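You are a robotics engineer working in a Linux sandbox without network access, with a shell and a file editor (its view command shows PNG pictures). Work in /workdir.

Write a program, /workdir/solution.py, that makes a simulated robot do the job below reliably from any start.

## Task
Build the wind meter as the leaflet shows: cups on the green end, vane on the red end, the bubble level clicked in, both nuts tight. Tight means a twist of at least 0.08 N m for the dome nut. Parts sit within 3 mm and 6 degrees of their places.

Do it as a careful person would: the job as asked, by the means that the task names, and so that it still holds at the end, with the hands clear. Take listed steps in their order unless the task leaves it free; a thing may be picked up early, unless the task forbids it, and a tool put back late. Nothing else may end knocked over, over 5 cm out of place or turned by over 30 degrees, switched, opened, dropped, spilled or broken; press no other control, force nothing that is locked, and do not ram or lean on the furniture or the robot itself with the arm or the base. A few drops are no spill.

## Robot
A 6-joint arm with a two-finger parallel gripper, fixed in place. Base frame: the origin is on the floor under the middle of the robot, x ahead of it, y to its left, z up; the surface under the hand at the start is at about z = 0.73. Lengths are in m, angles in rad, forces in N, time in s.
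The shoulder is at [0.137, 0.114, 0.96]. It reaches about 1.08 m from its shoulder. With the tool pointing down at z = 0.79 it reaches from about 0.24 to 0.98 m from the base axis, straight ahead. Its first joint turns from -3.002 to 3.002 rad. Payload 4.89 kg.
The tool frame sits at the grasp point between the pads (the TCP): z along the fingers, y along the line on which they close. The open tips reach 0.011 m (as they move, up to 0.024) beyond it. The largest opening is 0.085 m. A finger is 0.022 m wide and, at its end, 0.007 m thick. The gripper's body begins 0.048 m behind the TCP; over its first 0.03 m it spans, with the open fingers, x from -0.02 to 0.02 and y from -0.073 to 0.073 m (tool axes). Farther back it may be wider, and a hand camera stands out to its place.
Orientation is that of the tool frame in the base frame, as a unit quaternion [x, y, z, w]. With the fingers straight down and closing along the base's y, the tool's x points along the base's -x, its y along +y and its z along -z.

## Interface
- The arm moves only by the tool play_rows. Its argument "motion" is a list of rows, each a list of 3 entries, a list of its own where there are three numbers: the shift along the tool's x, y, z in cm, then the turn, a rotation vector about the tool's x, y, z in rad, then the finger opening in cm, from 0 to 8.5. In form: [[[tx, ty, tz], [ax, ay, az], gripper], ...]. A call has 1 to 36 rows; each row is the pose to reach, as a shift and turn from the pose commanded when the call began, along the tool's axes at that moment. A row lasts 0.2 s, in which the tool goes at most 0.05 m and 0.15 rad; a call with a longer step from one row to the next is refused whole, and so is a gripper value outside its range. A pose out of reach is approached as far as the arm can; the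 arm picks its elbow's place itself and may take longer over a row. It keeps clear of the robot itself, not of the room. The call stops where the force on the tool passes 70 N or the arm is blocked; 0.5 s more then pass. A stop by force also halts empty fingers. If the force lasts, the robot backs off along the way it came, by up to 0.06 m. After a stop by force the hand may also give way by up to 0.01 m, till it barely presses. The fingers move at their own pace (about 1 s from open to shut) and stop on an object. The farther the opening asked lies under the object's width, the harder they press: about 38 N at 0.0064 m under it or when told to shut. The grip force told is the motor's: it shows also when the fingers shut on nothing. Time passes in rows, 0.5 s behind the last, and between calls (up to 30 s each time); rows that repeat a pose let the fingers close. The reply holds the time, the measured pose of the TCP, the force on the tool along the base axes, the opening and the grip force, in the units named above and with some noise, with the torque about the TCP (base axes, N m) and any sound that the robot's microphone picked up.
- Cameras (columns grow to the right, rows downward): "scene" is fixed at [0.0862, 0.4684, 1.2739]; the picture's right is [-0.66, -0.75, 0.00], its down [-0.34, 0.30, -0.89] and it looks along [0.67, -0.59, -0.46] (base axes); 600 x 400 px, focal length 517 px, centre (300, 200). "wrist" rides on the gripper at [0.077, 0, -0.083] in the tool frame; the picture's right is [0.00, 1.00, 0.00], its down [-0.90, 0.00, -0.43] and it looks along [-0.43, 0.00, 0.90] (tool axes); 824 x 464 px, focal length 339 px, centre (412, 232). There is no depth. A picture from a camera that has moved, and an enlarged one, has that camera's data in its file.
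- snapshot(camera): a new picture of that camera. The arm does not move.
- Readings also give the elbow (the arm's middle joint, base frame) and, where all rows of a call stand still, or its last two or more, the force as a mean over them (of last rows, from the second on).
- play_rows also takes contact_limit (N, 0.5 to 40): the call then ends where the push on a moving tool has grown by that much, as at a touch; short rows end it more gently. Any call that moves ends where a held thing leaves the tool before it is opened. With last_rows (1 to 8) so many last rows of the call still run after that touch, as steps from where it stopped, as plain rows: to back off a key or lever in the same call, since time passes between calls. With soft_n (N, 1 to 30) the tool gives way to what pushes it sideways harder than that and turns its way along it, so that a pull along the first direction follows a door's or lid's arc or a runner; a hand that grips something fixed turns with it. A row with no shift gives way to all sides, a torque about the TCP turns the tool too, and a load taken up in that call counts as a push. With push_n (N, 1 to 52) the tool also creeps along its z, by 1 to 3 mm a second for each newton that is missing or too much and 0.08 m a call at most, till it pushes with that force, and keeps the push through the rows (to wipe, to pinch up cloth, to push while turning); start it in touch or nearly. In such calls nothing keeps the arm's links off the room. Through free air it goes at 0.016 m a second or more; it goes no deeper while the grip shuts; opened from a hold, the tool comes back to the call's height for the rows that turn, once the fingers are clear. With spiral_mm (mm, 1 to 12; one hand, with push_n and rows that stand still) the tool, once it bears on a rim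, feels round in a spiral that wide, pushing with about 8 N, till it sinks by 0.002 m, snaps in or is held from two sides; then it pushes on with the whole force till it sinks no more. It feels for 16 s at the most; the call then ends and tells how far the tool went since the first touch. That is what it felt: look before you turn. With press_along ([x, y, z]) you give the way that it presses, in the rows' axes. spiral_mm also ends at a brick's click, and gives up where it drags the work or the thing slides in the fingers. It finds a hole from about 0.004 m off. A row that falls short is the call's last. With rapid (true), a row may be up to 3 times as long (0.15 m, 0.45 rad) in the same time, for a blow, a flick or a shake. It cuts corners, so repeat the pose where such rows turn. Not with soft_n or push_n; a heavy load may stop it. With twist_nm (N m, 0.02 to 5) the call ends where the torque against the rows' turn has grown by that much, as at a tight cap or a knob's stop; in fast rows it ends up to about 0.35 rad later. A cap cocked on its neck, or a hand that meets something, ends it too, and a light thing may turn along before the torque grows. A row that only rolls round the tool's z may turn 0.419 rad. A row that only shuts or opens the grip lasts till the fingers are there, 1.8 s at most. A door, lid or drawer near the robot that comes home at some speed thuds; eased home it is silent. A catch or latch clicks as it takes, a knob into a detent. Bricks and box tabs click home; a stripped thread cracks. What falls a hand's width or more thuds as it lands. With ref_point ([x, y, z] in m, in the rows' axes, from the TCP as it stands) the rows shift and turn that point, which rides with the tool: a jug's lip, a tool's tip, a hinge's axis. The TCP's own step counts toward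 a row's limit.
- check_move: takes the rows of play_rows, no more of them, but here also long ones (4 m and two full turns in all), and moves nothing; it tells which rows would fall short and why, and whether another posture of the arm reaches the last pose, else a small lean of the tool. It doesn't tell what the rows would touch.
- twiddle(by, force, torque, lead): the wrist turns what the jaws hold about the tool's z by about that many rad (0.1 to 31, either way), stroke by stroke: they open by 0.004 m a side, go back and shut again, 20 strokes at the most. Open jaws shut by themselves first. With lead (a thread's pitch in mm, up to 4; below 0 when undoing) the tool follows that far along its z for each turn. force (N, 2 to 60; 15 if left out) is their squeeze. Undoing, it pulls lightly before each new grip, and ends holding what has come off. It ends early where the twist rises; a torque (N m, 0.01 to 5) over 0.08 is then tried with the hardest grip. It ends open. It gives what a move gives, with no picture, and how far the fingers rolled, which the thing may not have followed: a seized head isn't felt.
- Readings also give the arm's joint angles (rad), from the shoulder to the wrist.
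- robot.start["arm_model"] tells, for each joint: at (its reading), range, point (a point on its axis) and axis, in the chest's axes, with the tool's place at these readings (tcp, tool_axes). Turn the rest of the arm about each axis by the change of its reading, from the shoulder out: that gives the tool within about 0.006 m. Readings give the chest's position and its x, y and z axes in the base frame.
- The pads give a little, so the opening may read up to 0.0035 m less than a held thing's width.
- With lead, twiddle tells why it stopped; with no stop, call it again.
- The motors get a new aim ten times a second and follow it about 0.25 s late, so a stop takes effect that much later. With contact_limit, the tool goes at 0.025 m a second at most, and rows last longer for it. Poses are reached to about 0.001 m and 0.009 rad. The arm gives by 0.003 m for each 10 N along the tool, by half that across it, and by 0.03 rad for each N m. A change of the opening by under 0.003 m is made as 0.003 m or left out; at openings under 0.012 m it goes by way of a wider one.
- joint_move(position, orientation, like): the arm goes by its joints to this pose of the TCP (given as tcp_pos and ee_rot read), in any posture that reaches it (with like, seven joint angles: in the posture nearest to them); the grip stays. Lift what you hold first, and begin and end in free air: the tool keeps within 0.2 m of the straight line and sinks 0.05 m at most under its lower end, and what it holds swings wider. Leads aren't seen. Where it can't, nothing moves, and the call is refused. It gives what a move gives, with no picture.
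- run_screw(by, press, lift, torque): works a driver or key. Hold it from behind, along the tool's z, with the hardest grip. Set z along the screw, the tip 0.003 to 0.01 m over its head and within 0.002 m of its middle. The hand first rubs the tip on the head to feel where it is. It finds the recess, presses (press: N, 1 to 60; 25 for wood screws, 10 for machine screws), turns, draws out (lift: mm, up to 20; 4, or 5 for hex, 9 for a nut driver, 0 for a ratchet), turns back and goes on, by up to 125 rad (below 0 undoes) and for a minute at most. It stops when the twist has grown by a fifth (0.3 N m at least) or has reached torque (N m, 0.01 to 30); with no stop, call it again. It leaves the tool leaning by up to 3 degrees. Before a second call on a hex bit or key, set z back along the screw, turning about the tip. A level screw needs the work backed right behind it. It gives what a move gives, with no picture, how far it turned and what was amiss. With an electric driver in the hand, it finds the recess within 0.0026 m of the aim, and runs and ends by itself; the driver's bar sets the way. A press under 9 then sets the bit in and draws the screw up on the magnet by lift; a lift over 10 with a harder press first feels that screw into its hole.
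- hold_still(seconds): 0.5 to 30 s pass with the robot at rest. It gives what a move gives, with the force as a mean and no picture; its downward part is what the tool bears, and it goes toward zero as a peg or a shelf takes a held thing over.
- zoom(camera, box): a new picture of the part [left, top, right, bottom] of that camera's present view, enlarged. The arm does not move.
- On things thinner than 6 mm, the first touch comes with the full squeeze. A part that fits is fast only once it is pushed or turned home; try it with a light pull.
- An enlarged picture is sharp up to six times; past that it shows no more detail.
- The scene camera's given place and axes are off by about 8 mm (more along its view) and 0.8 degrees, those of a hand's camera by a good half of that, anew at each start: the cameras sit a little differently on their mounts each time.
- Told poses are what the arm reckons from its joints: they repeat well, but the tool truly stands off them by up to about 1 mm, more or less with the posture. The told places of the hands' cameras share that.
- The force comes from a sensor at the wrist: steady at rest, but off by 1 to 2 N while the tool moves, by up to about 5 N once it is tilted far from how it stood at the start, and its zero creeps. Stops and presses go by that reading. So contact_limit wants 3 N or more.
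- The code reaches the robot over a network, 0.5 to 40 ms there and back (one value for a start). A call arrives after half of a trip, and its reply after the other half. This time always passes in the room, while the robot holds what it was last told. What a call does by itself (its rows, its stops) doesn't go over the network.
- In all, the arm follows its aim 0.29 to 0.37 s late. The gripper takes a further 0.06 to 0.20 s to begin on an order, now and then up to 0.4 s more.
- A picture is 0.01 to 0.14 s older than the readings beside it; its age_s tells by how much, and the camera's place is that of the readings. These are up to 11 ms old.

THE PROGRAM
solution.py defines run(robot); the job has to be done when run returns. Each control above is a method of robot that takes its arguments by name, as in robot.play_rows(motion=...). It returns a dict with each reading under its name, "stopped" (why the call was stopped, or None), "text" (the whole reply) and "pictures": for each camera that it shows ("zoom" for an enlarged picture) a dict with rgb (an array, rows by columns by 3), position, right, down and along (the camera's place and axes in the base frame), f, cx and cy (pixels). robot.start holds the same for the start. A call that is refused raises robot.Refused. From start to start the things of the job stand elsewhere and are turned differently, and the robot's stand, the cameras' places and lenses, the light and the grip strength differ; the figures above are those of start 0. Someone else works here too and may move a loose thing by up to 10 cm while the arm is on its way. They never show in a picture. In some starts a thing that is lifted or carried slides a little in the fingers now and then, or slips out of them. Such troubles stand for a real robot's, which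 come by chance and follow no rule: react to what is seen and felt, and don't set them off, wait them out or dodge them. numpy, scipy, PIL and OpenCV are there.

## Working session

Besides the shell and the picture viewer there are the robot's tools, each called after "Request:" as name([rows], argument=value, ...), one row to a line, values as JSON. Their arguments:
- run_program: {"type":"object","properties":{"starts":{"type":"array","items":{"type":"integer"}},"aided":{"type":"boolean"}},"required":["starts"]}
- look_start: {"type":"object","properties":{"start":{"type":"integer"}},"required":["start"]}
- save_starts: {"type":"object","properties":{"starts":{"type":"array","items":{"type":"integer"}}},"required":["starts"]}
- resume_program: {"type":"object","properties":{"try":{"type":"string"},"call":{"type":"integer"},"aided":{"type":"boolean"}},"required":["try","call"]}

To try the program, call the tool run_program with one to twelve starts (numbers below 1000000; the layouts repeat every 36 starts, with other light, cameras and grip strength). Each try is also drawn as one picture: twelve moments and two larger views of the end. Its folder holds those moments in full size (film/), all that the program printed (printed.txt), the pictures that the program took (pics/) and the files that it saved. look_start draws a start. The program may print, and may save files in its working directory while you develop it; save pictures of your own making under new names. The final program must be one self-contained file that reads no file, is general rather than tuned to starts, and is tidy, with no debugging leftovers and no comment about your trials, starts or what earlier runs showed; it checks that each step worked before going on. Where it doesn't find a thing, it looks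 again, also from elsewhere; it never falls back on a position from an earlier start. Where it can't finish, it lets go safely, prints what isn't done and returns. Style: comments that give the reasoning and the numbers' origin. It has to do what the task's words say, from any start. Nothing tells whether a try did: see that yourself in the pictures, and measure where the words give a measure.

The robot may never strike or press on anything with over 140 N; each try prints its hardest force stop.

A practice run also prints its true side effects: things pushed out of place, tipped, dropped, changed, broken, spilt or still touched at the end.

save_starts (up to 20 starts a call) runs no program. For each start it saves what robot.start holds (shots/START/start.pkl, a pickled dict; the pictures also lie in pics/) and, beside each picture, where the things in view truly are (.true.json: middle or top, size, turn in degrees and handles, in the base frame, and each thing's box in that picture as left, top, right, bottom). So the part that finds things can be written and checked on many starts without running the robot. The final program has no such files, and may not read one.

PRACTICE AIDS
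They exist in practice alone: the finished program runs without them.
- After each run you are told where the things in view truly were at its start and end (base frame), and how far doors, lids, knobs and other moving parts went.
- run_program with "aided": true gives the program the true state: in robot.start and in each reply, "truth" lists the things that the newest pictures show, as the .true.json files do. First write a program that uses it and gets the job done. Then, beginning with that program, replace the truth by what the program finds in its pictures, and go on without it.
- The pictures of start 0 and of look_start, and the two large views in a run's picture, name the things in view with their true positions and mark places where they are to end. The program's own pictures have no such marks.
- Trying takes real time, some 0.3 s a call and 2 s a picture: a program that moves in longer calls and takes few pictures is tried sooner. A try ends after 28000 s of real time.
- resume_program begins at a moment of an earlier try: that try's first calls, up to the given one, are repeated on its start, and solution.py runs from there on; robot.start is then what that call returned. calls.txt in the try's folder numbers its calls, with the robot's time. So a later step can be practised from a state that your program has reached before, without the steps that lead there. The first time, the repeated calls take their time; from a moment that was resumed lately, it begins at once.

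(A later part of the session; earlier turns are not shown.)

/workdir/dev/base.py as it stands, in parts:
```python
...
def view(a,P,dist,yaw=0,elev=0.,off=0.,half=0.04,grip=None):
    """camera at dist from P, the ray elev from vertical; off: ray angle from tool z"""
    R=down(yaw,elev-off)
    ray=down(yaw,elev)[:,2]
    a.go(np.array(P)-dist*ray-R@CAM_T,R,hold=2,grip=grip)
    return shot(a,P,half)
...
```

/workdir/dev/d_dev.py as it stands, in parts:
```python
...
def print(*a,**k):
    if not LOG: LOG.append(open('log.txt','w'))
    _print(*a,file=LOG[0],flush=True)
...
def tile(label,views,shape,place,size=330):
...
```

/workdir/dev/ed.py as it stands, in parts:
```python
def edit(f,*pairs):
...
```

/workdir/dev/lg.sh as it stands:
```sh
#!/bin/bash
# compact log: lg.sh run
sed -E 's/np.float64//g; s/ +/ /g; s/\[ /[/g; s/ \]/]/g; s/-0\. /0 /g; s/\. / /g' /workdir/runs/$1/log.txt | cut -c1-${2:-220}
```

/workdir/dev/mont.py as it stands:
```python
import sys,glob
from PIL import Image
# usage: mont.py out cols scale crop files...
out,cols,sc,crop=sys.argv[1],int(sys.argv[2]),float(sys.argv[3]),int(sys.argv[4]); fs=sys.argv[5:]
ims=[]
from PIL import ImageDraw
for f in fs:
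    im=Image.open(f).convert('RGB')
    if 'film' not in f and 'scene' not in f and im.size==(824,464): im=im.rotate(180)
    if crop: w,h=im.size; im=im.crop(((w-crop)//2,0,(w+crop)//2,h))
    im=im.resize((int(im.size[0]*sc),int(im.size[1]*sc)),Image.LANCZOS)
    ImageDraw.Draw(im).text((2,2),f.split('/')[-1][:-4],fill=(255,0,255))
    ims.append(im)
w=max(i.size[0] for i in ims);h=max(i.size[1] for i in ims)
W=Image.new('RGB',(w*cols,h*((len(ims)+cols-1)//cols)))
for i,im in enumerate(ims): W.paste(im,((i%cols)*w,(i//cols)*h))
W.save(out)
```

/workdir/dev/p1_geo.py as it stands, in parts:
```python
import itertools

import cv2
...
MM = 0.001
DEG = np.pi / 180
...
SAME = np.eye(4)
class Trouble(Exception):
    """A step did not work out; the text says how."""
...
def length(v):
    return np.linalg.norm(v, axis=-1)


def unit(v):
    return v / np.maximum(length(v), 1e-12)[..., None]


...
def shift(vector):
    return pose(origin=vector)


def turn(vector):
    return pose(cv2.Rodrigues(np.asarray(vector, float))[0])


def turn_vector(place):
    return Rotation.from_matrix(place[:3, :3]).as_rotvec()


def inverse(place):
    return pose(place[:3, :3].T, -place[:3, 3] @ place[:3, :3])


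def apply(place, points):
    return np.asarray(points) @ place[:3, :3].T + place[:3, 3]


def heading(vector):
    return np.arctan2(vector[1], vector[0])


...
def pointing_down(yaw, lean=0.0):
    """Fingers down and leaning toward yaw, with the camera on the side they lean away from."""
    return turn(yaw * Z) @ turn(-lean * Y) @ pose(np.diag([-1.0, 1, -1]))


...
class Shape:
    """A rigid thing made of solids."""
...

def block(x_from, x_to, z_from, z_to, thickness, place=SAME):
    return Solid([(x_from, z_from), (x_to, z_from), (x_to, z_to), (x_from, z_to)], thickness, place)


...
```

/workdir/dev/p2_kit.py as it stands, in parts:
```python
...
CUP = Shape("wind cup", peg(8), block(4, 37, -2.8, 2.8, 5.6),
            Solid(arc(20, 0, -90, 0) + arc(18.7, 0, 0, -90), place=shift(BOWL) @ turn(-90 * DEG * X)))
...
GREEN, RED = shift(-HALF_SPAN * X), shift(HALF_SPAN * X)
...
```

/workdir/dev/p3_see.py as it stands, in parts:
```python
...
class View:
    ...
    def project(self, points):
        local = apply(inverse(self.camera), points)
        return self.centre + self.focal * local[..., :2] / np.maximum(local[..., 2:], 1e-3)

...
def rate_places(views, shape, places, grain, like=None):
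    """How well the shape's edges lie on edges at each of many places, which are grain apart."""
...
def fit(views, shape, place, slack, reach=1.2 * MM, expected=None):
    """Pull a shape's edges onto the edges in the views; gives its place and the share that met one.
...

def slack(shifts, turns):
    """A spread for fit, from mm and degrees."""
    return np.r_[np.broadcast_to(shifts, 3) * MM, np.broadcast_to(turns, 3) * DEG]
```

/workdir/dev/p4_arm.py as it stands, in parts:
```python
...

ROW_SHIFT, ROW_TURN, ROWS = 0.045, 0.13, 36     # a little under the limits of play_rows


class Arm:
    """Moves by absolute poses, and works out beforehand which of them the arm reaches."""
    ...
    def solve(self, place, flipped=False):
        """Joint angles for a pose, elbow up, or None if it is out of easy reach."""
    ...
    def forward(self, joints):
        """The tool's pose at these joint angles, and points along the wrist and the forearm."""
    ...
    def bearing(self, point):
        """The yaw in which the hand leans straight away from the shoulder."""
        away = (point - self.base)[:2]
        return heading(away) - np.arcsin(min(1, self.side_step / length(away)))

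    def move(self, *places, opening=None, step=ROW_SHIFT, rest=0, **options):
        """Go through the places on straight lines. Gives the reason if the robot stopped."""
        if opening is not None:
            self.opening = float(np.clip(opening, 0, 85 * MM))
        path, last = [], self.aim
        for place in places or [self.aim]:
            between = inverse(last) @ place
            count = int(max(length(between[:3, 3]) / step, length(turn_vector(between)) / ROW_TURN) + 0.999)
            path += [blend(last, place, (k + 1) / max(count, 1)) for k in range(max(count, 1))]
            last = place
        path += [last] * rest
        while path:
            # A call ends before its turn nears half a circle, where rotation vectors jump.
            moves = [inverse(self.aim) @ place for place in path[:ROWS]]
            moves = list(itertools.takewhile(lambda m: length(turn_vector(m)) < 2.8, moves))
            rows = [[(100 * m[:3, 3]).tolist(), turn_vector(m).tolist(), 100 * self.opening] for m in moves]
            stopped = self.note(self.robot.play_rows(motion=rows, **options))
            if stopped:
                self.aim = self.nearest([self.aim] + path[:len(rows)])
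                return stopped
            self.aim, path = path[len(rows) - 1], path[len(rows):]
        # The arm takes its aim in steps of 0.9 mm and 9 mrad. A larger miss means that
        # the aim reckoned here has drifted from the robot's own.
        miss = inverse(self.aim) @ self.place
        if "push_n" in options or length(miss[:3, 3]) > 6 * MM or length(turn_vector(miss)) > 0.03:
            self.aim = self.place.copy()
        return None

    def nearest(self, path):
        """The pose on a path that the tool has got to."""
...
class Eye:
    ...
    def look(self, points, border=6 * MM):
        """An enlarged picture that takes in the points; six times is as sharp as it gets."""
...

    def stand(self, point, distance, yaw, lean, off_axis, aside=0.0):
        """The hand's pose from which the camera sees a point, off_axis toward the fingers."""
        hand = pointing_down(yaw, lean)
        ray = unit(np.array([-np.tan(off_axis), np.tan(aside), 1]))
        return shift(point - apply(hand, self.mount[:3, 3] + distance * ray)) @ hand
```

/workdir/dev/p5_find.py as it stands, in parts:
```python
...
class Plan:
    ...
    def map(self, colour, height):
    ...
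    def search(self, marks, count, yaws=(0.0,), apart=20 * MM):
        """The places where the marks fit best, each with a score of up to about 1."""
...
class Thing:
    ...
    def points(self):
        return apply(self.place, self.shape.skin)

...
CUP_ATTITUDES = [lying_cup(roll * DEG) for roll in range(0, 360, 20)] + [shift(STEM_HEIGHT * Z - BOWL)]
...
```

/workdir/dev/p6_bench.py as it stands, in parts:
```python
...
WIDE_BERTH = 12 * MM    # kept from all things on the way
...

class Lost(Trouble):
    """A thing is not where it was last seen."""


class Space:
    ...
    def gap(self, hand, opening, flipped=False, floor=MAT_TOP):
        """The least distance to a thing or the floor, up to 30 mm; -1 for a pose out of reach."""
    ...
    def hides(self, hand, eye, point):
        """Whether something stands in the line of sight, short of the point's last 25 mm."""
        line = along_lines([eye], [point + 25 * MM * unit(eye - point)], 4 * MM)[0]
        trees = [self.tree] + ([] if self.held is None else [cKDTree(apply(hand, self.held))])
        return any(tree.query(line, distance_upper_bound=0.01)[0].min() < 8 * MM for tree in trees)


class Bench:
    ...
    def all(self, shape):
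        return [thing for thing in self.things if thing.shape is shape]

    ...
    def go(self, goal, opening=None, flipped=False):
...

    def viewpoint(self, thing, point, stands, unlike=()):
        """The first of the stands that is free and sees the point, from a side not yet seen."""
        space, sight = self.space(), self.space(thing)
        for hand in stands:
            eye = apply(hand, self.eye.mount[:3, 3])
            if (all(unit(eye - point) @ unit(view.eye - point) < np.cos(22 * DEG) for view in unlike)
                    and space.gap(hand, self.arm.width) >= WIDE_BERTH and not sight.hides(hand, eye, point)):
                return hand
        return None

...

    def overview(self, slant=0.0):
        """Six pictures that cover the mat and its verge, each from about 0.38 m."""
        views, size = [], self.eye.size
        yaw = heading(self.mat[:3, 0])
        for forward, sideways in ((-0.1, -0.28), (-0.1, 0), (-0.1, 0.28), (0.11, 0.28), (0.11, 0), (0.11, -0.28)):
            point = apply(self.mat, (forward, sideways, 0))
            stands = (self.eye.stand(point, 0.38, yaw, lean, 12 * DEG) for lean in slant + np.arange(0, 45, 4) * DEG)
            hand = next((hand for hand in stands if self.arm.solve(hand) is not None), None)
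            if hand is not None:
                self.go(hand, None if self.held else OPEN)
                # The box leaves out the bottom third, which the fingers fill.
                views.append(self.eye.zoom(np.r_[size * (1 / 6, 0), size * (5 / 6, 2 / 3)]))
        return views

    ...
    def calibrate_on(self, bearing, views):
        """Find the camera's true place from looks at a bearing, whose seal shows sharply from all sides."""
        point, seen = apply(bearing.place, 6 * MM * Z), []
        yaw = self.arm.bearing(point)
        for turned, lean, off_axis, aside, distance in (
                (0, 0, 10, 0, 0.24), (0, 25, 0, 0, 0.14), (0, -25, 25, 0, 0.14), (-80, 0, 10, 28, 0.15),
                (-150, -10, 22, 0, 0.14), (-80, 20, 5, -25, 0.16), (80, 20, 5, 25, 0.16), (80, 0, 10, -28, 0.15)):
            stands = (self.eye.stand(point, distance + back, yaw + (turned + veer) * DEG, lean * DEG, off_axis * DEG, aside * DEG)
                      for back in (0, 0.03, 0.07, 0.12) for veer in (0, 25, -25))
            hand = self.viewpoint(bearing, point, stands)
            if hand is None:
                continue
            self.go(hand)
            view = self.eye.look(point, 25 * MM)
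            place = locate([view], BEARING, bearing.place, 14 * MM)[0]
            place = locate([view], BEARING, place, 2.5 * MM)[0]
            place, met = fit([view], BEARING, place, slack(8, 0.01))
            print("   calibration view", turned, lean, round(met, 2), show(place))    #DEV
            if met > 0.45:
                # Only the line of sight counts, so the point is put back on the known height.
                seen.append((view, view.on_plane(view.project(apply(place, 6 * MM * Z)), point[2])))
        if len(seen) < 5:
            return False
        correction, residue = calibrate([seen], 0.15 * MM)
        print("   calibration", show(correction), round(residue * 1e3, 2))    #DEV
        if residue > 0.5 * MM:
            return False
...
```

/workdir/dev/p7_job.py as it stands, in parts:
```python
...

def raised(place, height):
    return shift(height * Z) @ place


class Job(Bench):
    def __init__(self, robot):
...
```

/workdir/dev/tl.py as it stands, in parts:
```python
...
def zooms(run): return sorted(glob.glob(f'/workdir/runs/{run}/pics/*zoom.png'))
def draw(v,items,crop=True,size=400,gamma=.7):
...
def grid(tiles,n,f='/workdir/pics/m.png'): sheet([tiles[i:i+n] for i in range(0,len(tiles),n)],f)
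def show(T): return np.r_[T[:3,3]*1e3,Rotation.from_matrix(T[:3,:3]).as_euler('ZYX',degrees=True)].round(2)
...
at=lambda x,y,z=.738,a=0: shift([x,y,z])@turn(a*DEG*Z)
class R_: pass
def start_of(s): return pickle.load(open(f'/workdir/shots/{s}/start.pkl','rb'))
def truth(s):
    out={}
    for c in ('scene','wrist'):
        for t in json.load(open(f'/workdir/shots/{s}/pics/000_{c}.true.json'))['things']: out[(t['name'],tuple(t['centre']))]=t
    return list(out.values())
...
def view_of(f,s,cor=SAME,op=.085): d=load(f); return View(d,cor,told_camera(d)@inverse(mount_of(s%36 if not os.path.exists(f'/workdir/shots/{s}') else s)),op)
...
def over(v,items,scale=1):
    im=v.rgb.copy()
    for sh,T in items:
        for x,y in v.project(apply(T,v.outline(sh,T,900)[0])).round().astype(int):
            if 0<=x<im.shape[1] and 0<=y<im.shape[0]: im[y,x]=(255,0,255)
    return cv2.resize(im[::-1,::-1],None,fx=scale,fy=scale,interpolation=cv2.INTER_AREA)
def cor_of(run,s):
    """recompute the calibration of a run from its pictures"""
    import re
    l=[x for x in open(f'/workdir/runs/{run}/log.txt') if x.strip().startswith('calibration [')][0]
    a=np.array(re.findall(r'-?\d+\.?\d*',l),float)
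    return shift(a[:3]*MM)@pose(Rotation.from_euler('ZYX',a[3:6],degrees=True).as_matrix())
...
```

```bash
cd /workdir; dev/lg.sh 015_start0 160 | grep -v tile; python dev/mont.py pics/m.png 5 .8 0 runs/015_start0/t*.jpg
```

```text
resumed ((0.0002449489742783078), '/workdir/runs/013_start0/state_48.pkl')
tool in entry [0.2 0.3 27.3 165.1 -0.2 -179.9]
 [50 play_rows] stopped in row 6: CONTACT
 touch [0.6 0.1 -0.7 -0.1 0 -0.2] [0.54 -0.49 0.03] 17.9
 open [0.6 0.1 -0.7 -0.1 0 -0.2] [0.39 -0.42 -0.14] 23.2
 lower [0.6 -0.2 -1.8 -0.1 0 -0.2] [0.33 -0.46 -0.38] 23.2
 shut [0.6 -0.1 -1.8 -0.1 0 -0.2] [0.33 -0.39 -0.36] 17.9
 push 0 [0.6 -0.1 -1.8 -0.1 0 -0.2] [0.14 -0.28 2.02] 17.9
 push 1 [0.6 -0.1 -2 -0.1 0 -0.2] [-0.69 -0.16 5.64] 17.9
 push 2 [0.7 -0.1 -2.3 0 -0.1 -0.2] [-1.15 0.05 7.43] 17.9
 push 3 [0.9 0.1 -2.6 0 -0.1 -0.2] [-1.39 0.54 9.02] 17.9
 push 4 [0.9 0 -2.5 0 -0.3 -0.1] [-0.42 1.58 9.8] 17.9
 push 5 [0.9 0 -3.1 0 -0.3 -0.1] [-0.96 2.19 12.59] 17.9
 push 6 [1 0.1 -3.1 -0.1 -0.3 0.] [-0.87 2.39 13.23] 17.9
 push 7 [1.2 0.4 -4 -0.1 -0.4 0.] [-0.97 2.94 14.48] 17.9
 push 8 [1.5 0.9 -5.3 -0.1 -0.4 0.] [-0.6 2.93 14.76] 17.9
 push 9 [1.2 0.8 -6.5 -0.1 -0.4 0.] [0.37 3 15.28] 17.9
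 push 10 [1.6 1 -7.9 -0.1 -0.3 0.] [-0.43 3.08 15.08] 17.9
 push 11 [1.4 0.6 -8.4 -0.1 -0.4 0.] [0.44 2.97 14.97] 17.9
 push 12 [1.3 0.9 -10.4 -0.1 -0.4 0.] [0.57 3.42 14.67] 17.9
 push 13 [1.5 1 -11.4 -0.1 -0.4 0.] [0.21 3.44 15.04] 17.9
 push 14 [1.4 1.1 -13 -0.1 -0.4 0.1] [0.32 3.04 15.02] 17.9
 push 15 [1.3 1 -13.2 -0.1 -0.4 0.1] [0.8 3.49 15.99] 17.9
 push 16 [1.2 1.6 -15 -0.1 -0.4 0.1] [0.28 3.96 16.1] 17.9
 push 17 [1.3 1.6 -16.4 -0.1 -0.4 0.1] [0.55 3.89 16.36] 17.9
 push 18 [0.9 1.8 -17.7 -0.1 -0.4 0.1] [0.67 3.89 16.08] 17.9
 push 19 [1 1.7 -18.2 -0.1 -0.4 0.1] [0.73 3.72 15.66] 17.9
 push 20 [0.8 1.5 -20.3 -0.1 -0.4 0.1] [1.07 3.69 15.57] 17.9
 push 21 [1.3 0.7 -21.2 -0.1 -0.3 0.] [0.28 3.76 15.4] 17.9
 eased [0.7 -0.9 -20.2 -0.1 -0.1 -0.2] [1.58 -0.91 4.23] 17.9
```

```bash
cd /workdir; for s in 0 8; do dev/lg.sh 012_start$s 200 | grep -A3 'seen wind\|seen vane t\|seen vane p' | grep 'seen [wv]\|took'; done; python - <<'E'
exec(open('/workdir/dev/tl.py').read())
for s in range(18):
    st=start_of(s); r=R_(); r.start=st; arm=Arm(r)
    c=[t for t in truth(s) if t['name'].startswith('cross')][0]; T=at(*c['centre'][:2],.738,c['yaw']); out=[]
    for e,h in ((GREEN,.1356),(RED,.1136)):
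        p=apply(T@e,(h+.012+.022+.003)*Z); inw=unit((arm.base-p)*(1,1,0))
        d=next(d for d in np.arange(-.2,.2,.002) if arm.solve(shift(p+d*inw)@pointing_down(arm.bearing(p))) is not None)
        l=next(l for l in np.arange(0,40,1) if arm.solve(shift(p)@pointing_down(arm.bearing(p),l*DEG)) is not None)
        out.append((round(d*1e3),int(l)))
    print(s,c['centre'][:2],c['yaw'],out,arm.base.round(3))
E
```

```text
 seen wind cup 0.68 [793.6 94.9 771.3 90.2 12.3 2.9]
 took 6.1 [0.42 -0.52 -0.35] [-0.4 0.2 -0.2 0 -0.2 -0.1]
 seen vane tail 0.81 [755 -338.3 765.3 -89.8 -2.7 0.4]
 took 10.6 [0.31 -0.55 -0.63] [-0.6 -0.3 -0.1 0.2 0.1 -0.]
 seen vane pointer 0.73 [830 -340.3 763.7 -90.1 -0.6 0.2]
 took 6.1 [0.73 0.1 2.52] [-0.2 -0.5 -0.2 -0.4 0.3 0.2]
 seen wind cup 0.73 [844.8 144.7 771.1 90.8 9.1 4.8]
 took 0.0 [-0.96 0.2 1.48] [0.2 -1.1 -1.3 0.2 0 -0.]
 seen wind cup 0.69 [846 145.1 770.3 90.9 8.5 5.2]
 took 5.9 [-1.17 0.39 1.04] [-0.1 -1.1 -0.4 -0.1 -0.1 -0.]
 seen vane tail 0.66 [806.6 -287.7 766 -89 0.4 1.4]
 took 11.2 [0.27 1.31 1.06] [-1.3 -0.5 -0.9 0 -0.2 0.1]
 seen vane pointer 0.82 [882.2 -288.5 764.2 -89.9 -0.2 1.2]
 took 5.9 [0.43 1.31 1.52] [0.2 -0.3 -0.1 0.1 -0.2 0.2]
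0 [0.768, -0.125] -90.0 [(-190, 0), (-156, 0)] [ 0.06 -0.    0.96]
1 [0.818, -0.025] -90.0 [(-134, 0), (-132, 0)] [0.06 0.   0.96]
2 [0.718, -0.075] -90.0 [(-200, 0), (-200, 0)] [ 0.06 -0.    0.96]
3 [0.91, 0.012] -55.0 [(-106, 0), (16, 4)] [ 0.06 -0.    0.96]
4 [0.768, 0.025] -90.0 [(-176, 0), (-190, 0)] [0.06 0.   0.96]
5 [0.813, -0.176] -90.0 [(-142, 0), (-96, 0)] [0.06 0.   0.96]
6 [0.49, 0.525] -45.0 [(-198, 0), (-200, 0)] [0.06 0.   0.96]
7 [0.818, -0.075] -90.0 [(-138, 0), (-122, 0)] [0.06 0.   0.96]
8 [0.835, -0.056] -99.0 [(-102, 0), (-128, 0)] [0.06 0.   0.96]
9 [0.379, -0.638] -136.0 [(-200, 0), (-148, 0)] [0.06 0.   0.96]
10 [0.868, -0.025] -90.0 [(-86, 0), (-84, 0)] [0.06 0.   0.96]
11 [0.768, -0.125] -90.0 [(-190, 0), (-156, 0)] [0.06 0.   0.96]
12 [0.908, -0.006] 126.0 [(22, 5), (-118, 0)] [0.06 0.   0.96]
13 [0.718, -0.025] -90.0 [(-200, 0), (-200, 0)] [0.06 0.   0.96]
14 [0.818, -0.025] -90.0 [(-134, 0), (-132, 0)] [ 0.06 -0.    0.96]
15 [0.762, 0.059] 90.0 [(-194, 0), (-180, 0)] [0.06 0.   0.96]
16 [0.768, -0.075] -90.0 [(-188, 0), (-170, 0)] [ 0.06 -0.    0.96]
17 [0.817, -0.098] -51.0 [(-200, 0), (-52, 0)] [ 0.06 -0.    0.96]
```

```bash
cd /workdir; for s in 0 8; do dev/lg.sh 012_start$s 200 | grep -A6 'seen wind' | grep 'tile' | tr '\n' ' '; echo; done; python - <<'E'
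exec(open('/workdir/dev/tl.py').read())
import re
t=[]
for s in (0,8):
    run=f'012_start{s}'; cor=cor_of(run,s); T=at(.7936 if s==0 else .845,.0949 if s==0 else .145,.7645,90)
    for f in zooms(run):
        v=view_of(f,s,cor,.04)
        p=v.project(apply(T,CUP.middle))
        if length(p-v.centre)<70 and v.focal>800: print(f,v.focal); t.append(over(v,[]))
grid(t[:4],2)
E
```

```text
 tile 42 seen  tile 43 held 0.50  tile 44 held 0.50 
 tile 43 seen  tile 44 seen  tile 45 held 0.62  tile 46 held 0.72 Traceback (most recent call last):
  File "<stdin>", line 10, in <module>
  File "<string>", line 25, in grid
  File "<string>", line 24, in sheet
    return _nx.concatenate(arrs, 0, dtype=dtype, casting=casting)
           ~~~~~~~~~~~~~~~^^^^^^^^^^^^^^^^^^^^^^^^^^^^^^^^^^^^^^^
ValueError: need at least one array to concatenate
```

View /workdir/pics/m.png

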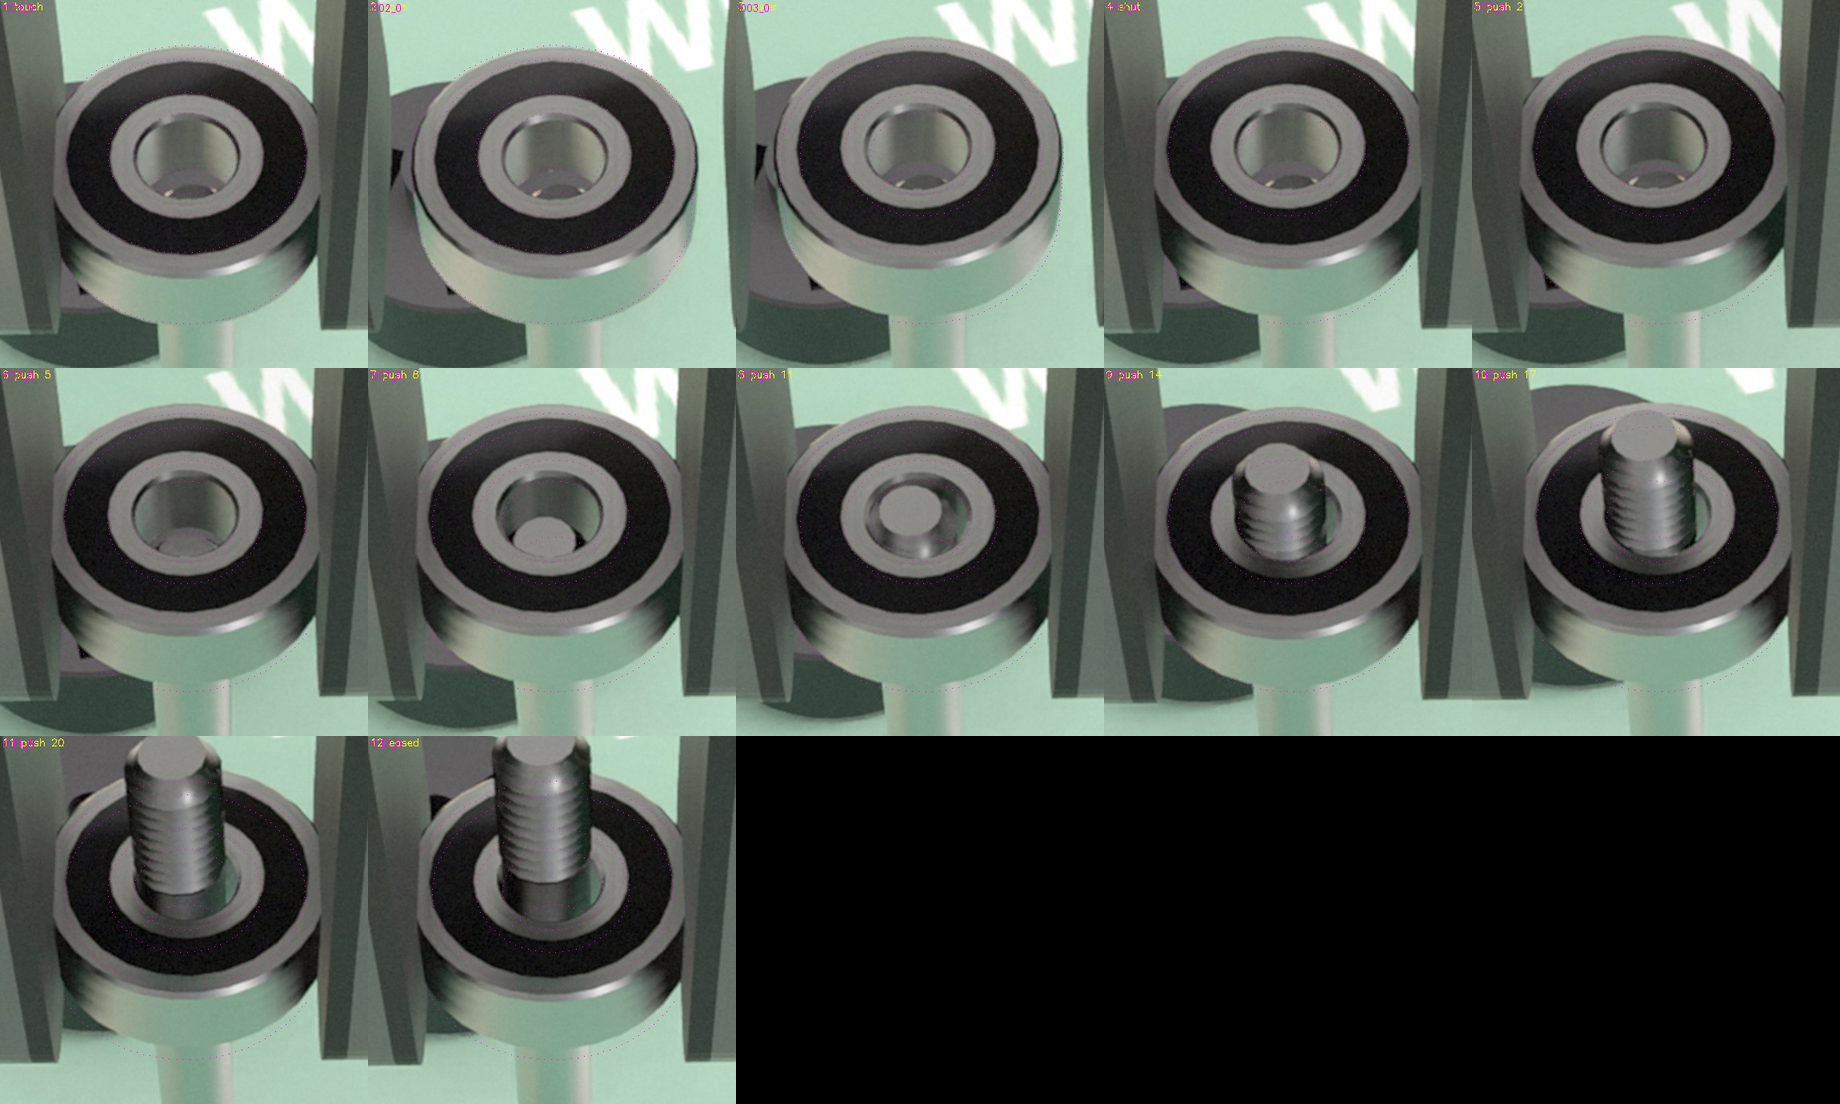

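```bash
cd /workdir; python dev/mont.py pics/m.png 5 1.1 0 runs/012_start0/t04[23]_*.jpg runs/012_start8/t04[345]_*.jpg runs/012_start8/t049_*.jpg
```

```text
(no output)
```

View /workdir/pics/m.png

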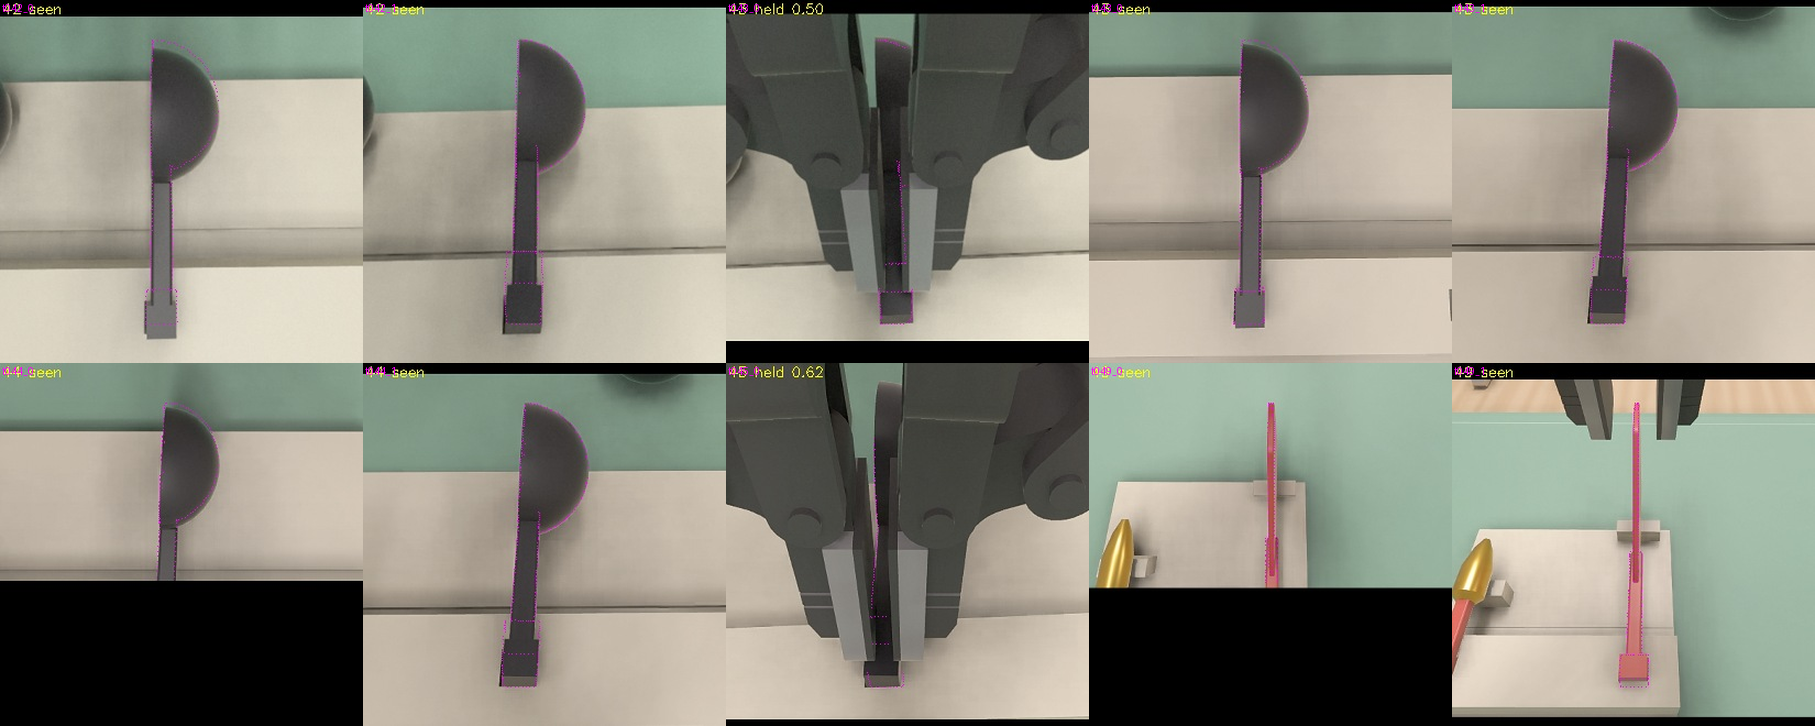

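```bash
cd /workdir; python - <<'E'
exec(open('/workdir/dev/tl.py').read())
for s in range(18):
    T=truth(s)
    print(s,[(round(t['centre'][0],2),round(t['centre'][1],2),round(t['centre'][2]*1e3),int(t['yaw']),t['tilt']) for t in T if t['name']=='wind cup' and t['tilt']>6],'racked',sum(t['name']=='wind cup' and t['tilt']<=6 for t in T),[(t['name'],t['tilt']) for t in T if t['tilt'] and t['name']!='wind cup'], 'far',[(t['name'][:9],round(np.hypot(t['centre'][0]-.06,t['centre'][1]),2)) for t in T if np.hypot(t['centre'][0]-.06,t['centre'][1])>.91])
print([(r*20,show(a)[2],show(a)[4]) for r,a in enumerate(CUP_ATTITUDES)])
r=R_(); r.start=start_of(0); a=Arm(r); print(a.limits,a.hand_length,a.wrist_step,a.side_step,a.upper_arm,a.forearm)
E
```

```text
0 [(0.84, 0.27, 744, 168, 90)] racked 2 [] far []
1 [(0.94, 0.29, 744, 158, 90), (0.82, 0.26, 751, 157, 149), (0.65, 0.19, 744, 56, 90)] racked 0 [] far [('wind cup', np.float64(0.93)), ('short hou', np.float64(0.92))]
2 [(0.81, 0.24, 744, -134, 90), (0.6, 0.18, 744, 145, 90)] racked 1 [] far []
3 [(1.03, 0.27, 743, -51, 56)] racked 2 [] far [('cup hub', np.float64(0.94)), ('wind cup', np.float64(1.0)), ('vane poin', np.float64(0.91))]
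4 [(0.9, 0.26, 744, -80, 90), (0.85, 0.31, 748, 144, 125), (0.61, 0.23, 744, 104, 90)] racked 0 [] far []
5 [(0.97, 0.15, 743, 51, 144)] racked 2 [] far [('wind cup', np.float64(0.92)), ('vane hub', np.float64(0.96)), ('vane poin', np.float64(0.92))]
6 [(0.42, 0.85, 738, -55, 72), (0.36, 0.74, 751, 57, 89), (0.29, 0.66, 750, 79, 84)] racked 0 [] far [('wind cup', np.float64(0.92))]
7 [(1.01, 0.21, 736, 99, 90), (0.85, 0.19, 749, -66, 90), (0.72, 0.16, 744, 1, 90)] racked 0 [] far [('wind cup', np.float64(0.98)), ('vane hub', np.float64(0.93))]
8 [(0.87, 0.28, 744, -40, 90), (0.76, 0.15, 752, 100, 30)] racked 1 [] far [('short hou', np.float64(0.96))]
9 [(0.65, -0.48, 746, 158, 121)] racked 2 [] far []
10 [(1.02, 0.29, 742, 142, 90), (0.95, 0.27, 746, 89, 90)] racked 1 [] far [('wind cup', np.float64(1.01)), ('wind cup', np.float64(0.93)), ('short hou', np.float64(0.95)), ('vane hub', np.float64(0.95)), ('vane poin', np.float64(0.91))]
11 [(0.89, 0.19, 744, 180, 90), (0.65, 0.11, 744, 49, 90)] racked 1 [] far []
12 [(1.04, 0.3, 739, 102, 135)] racked 2 [] far [('wind cup', np.float64(1.03)), ('short hou', np.float64(0.98))]
13 [(0.85, 0.29, 744, -3, 90), (0.76, 0.26, 746, 68, 90)] racked 1 [] far []
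14 [(0.94, 0.24, 744, -71, 90)] racked 2 [] far []
15 [(0.91, 0.33, 736, 129, 90)] racked 2 [] far []
16 [(0.94, 0.21, 739, 54, 90), (0.83, 0.21, 747, 124, 94)] racked 1 [] far []
17 [] racked 3 [] far []
[(0, np.float64(14.6), np.float64(-5.53)), (20, np.float64(15.06), np.float64(-4.0)), (40, np.float64(13.78), np.float64(-4.38)), (60, np.float64(10.92), np.float64(-6.63)), (80, np.float64(6.86), np.float64(-10.52)), (100, np.float64(5.21), np.float64(-12.24)), (120, np.float64(5.69), np.float64(-12.13)), (140, np.float64(5.64), np.float64(-12.84)), (160, np.float64(5.05), np.float64(-14.39)), (180, np.float64(4.02), np.float64(-16.58)), (200, np.float64(5.09), np.float64(-15.3)), (220, np.float64(5.6), np.float64(-12.21)), (240, np.float64(5.45), np.float64(-7.58)), (260, np.float64(4.59), np.float64(-1.93)), (280, np.float64(6.44), np.float64(0.02)), (300, np.float64(10.75), np.float64(-1.89)), (320, np.float64(13.75), np.float64(-3.59)), (340, np.float64(15.08), np.float64(-4.85)), (360, np.float64(26.5), np.float64(0.0))]
[[-2.9671  2.9671]
 [-1.6581  1.9548]
 [ 0.0349  2.8623]
 [-1.1519  4.7648]
 [-2.9671  2.9671]
 [-3.0543  3.0543]] 0.24201988000000002 0.09999531000000005 0.13399824999999999 0.42503761868773776 0.3919971417739965
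```

```bash
cd /workdir/dev; cp p7_job.py old_p7.txt; python - <<'E'
from ed import edit
edit('p1_geo.py','import itertools\n','import copy\nimport itertools\n',
'''def block(x_from''','''def assembled(name, members):
    """One shape made of several, each with its place."""
    solids = []
    for shape, place in members:
        for solid in map(copy.copy, shape.solids):
            solid.place = place @ solid.place
            solids.append(solid)
    return Shape(name, *solids)


def block(x_from''',
'''def turn_vector(place)''','''def raised(place, height):
    return shift(height * Z) @ place


def turn_vector(place)''')
edit('p3_see.py','''def slack(shifts''','''def search(views, shape, place, slack):
    """Like fit, from farther off: scatter places, keep the best and scatter anew round them."""
    dice, pivot = np.random.default_rng(0), shift(shape.middle)
    mean, scatter, best = np.zeros(6), np.diag(np.square(slack)), place
    for grain in np.geomspace(max(slack[:3].max() / 2, 0.5 * MM), 0.5 * MM, 7):
        steps = dice.multivariate_normal(mean, scatter, 2000)
        moves = np.tile(SAME, (len(steps), 1, 1))
        moves[:, :3, :3], moves[:, :3, 3] = Rotation.from_rotvec(steps[:, 3:]).as_matrix(), steps[:, :3]
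        places = place @ pivot @ moves @ inverse(pivot)
        # Where the views leave a choice, the place nearest to the expected one wins.
        rates = rate_places(views, shape, places, grain, best) - 0.002 * np.square(steps / slack).sum(1)
        order = np.argsort(-rates)[:100]
        mean, scatter, best = steps[order].mean(0), 1.3 * np.cov(steps[order].T), places[order[0]]
    return fit(views, shape, best, slack, expected=place)


def slack(shifts''')
edit('p4_arm.py','''                self.aim = self.nearest([self.aim] + path[:len(rows)])
                return stopped''','''                self.aim = self.nearest([self.aim] + path[:len(rows)])
                if "left the tool" in stopped:
                    raise Trouble("the part slipped out of the fingers")
                return stopped''',
'''ROW_SHIFT, ROW_TURN, ROWS = 0.045, 0.13, 36     # a little under the limits of play_rows
''','''ROW_SHIFT, ROW_TURN, ROWS = 0.045, 0.13, 36     # a little under the limits of play_rows
STIFFNESS = 2.2 / MM    # with which the tool presses, in N for each m that its aim lies deeper
''',
('''    def stand(self''',None),'''    def stand(self, point, distance, hand, off_axis, aside=0.0):
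        """The hand, moved to where the camera sees a point off_axis from the tool's z, toward the fingers."""
        ray = unit(np.array([-np.tan(off_axis), np.tan(aside), 1]))
        return shift(point - apply(hand, self.mount[:3, 3] + distance * ray)) @ hand

    def takes_in(self, hand, points):
        """Whether the points lie between the picture's upper edge and the fingertips."""
        x, y, z = (apply(inverse(hand), points) - self.mount[:3, 3]).T
        return ((-x > np.tan(-6 * DEG) * z) & (-x < np.tan(30 * DEG) * z) & (np.abs(y) < 0.9 * z)).all()


''')
edit('p6_bench.py',('''    def viewpoint(self''','''    def overview(self'''),'''    def viewpoint(self, spared, points, stands, unlike=(), flipped=False):
        """The first of the stands that is free and sees the points, from a side not yet seen."""
        space, sight, middle = self.space(), self.space(*spared), points.mean(0)
        for hand in stands:
            eye = apply(hand, self.eye.mount[:3, 3])
            if (all(unit(eye - middle) @ unit(view.eye - middle) < np.cos(22 * DEG) for view in unlike)
                    and self.eye.takes_in(hand, points) and space.gap(hand, self.arm.width, flipped) >= WIDE_BERTH
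                    and not sight.hides(hand, eye, middle)):
                return hand
        return None

    def stands(self, point, near, slant, distance, across):
        """Poses for a look at a point; first those near a pose, at the slant and square to across."""
        if is_sideways(near):
            axis = unit(np.cross(Z, near[:3, 2]))
            hands = [turn(yaw * Z) @ turn(dip * axis) @ near
                     for yaw in np.arange(-60, 61, 20) * DEG for dip in np.arange(15, 61, 15) * DEG]
        else:
            hands = [pointing_down(heading(np.cross(near[:3, 1], Z)) + yaw, lean)
                     for yaw in np.arange(-180, 180, 30) * DEG for lean in np.arange(-45, 46, 15) * DEG]
        found = []
        for hand in hands:
            turned = length(turn_vector(inverse(near) @ hand))
            for off_axis, back in itertools.product((0, 11 * DEG, 20 * DEG), (0, 0.03, 0.07, 0.13, 0.2)):
                stand = self.eye.stand(point, distance + back, hand, off_axis)
                sight = unit(apply(stand, self.eye.mount[:3, 3]) - point)
                found.append((length(stand[:3, 3] - near[:3, 3]) + 0.12 * turned + back
                              + 0.4 * abs(np.arccos(sight[2]) - slant) + abs(sight @ across), stand))
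        return [hand for _, hand in sorted(found, key=lambda entry: entry[0])]

    def look_at(self, things, points, near, slant=0.0, unlike=(), across=np.zeros(3), distance=0.15):
        """An enlarged picture of points on the given things, with the wrist in the posture of near."""
        middle, flipped = (points.min(0) + points.max(0)) / 2, is_sideways(near)
        hand = self.viewpoint(things, points, self.stands(middle, near, slant, distance, across), unlike, flipped)
        if hand is None:
            raise Trouble(f"there is no place to look at the {things[0].shape.name} from")
        self.go(hand, flipped=flipped)
        return self.eye.look(points, 10 * MM)

''',
'''self.eye.stand(point, 0.38, yaw, lean, 12 * DEG) for lean''','''self.eye.stand(point, 0.38, pointing_down(yaw, lean), 12 * DEG)
                      for lean''',
'''self.eye.stand(point, distance + back, yaw + (turned + veer) * DEG, lean * DEG, off_axis * DEG, aside * DEG)
''','''self.eye.stand(point, distance + back, pointing_down(yaw + (turned + veer) * DEG, lean * DEG),
                                     off_axis * DEG, aside * DEG)
''',
'self.viewpoint(bearing, point, stands)','self.viewpoint([bearing], point[None], stands)',
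'''class Lost(Trouble):
    """A thing is not where it was last seen."""
''','''def is_sideways(hand):
    """A hand that points nearly level is reached with the wrist turned over."""
    return hand[2, 2] > -0.4
''',
'''            print("   calibration view", turned, lean, round(met, 2), show(place))    #DEV
''','')
E
python - <<'E'
exec(open('/workdir/dev/tl.py').read().replace('p[1-8]','p[1-6]'))
r=R_(); r.start=start_of(0); a=Arm(r)
for roll in (0,90,180,-90):
  for lean in (90,60,30):
    h=shift([.72,0,.95])@pointing_down(0,lean*DEG)@turn(roll*DEG*Z); print(roll,lean,a.solve(h,True),a.solve(h,False))
for yaw in range(-75,76,15):
    h=shift([.77,0,.861])@pointing_down(yaw*DEG,90*DEG)@turn(90*DEG*Z); j=a.solve(h,True); print(yaw,j, None if j is None else a.forward(j)[1][:,2])
t=[]
import re
for s,T0 in ((0,at(.7936,.0949,.7645,90)),(8,at(.845,.145,.7645,90))):
    run=f'012_start{s}'; cor=cor_of(run,s); V=[]
    for f in zooms(run):
        v=view_of(f,s,cor,.04); p=v.project(apply(T0,CUP.middle))
        if length(p-v.centre-(v.size/2-v.centre))<120 and v.focal>500 and length(v.eye-T0[:3,3])<.26: V.append(v)
    V=V[:2]; t0=time.time(); T,m=search(V,CUP,T0,slack(4,[8,6,4])); print(len(V),show(T),m,time.time()-t0); t+=[draw(v,[(CUP,T)]) for v in V]
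grid(t,4)
E
```

```text
0 90 None [-0.3262  0.8661  2.0907  4.5276  1.2446 -0.    ]
0 60 None [-0.3019  0.491   2.18    3.6979  1.3103 -0.1545]
0 30 None [-0.2511  0.3225  1.9477  2.7801  1.4462 -0.2186]
90 90 [-0.3262  0.3657  2.1046  0.8995 -1.2446 -1.5708] [-0.3262  0.8661  2.0907  4.5276  1.2446  1.5708]
90 60 [-0.3019  0.3508  1.7631 -0.0008 -1.3103 -1.7253] [-0.3019  0.491   2.18    3.6979  1.3103  1.4163]
90 30 [-0.2511  0.5782  1.2705 -0.783  -1.4462 -1.7894] [-0.2511  0.3225  1.9477  2.7801  1.4462  1.3522]
180 90 [-0.3262  0.3657  2.1046  0.8995 -1.2446 -0.    ] None
180 60 [-0.3019  0.3508  1.7631 -0.0008 -1.3103 -0.1545] None
180 30 [-0.2511  0.5782  1.2705 -0.783  -1.4462 -0.2186] None
-90 90 [-0.3262  0.3657  2.1046  0.8995 -1.2446  1.5708] [-0.3262  0.8661  2.0907  4.5276  1.2446 -1.5708]
-90 60 [-0.3019  0.3508  1.7631 -0.0008 -1.3103  1.4163] [-0.3019  0.491   2.18    3.6979  1.3103 -1.7253]
-90 30 [-0.2511  0.5782  1.2705 -0.783  -1.4462  1.3522] [-0.2511  0.3225  1.9477  2.7801  1.4462 -1.7894]
-75 None None
-60 [ 0.1261  0.8776  1.455   0.7619 -2.744  -1.5708] [0.961  0.961  0.961  1.0162 1.0714]
-45 [ 0.0684  0.7791  1.669   0.8773 -2.4246 -1.5708] [0.961  0.961  0.961  1.0225 1.084 ]
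-30 [-0.0258  0.7037  1.8359  0.9688 -2.0686 -1.5708] [0.961  0.961  0.961  1.0269 1.0929]
-15 [-0.1518  0.6556  1.9445  1.0293 -1.6808 -1.5708] [0.961  0.961  0.961  1.0296 1.0981]
0 [-0.2902  0.639   1.9825  1.0508 -1.2805 -1.5708] [0.961  0.961  0.961  1.0304 1.0998]
15 [-0.4134  0.6556  1.9446  1.0293 -0.8956 -1.5708] [0.961  0.961  0.961  1.0296 1.0981]
30 [-0.5005  0.7036  1.836   0.9689 -0.5467 -1.5708] [0.961  0.961  0.961  1.0269 1.0929]
45 None None
60 None None
75 None None
2 [793.3   90.43 767.14  90.11   4.47   4.2 ] 0.8143930983657962 0.6392889022827148
2 [844.27 142.29 764.95  90.45   0.65   6.43] 0.7120173764456285 0.5974481105804443
```

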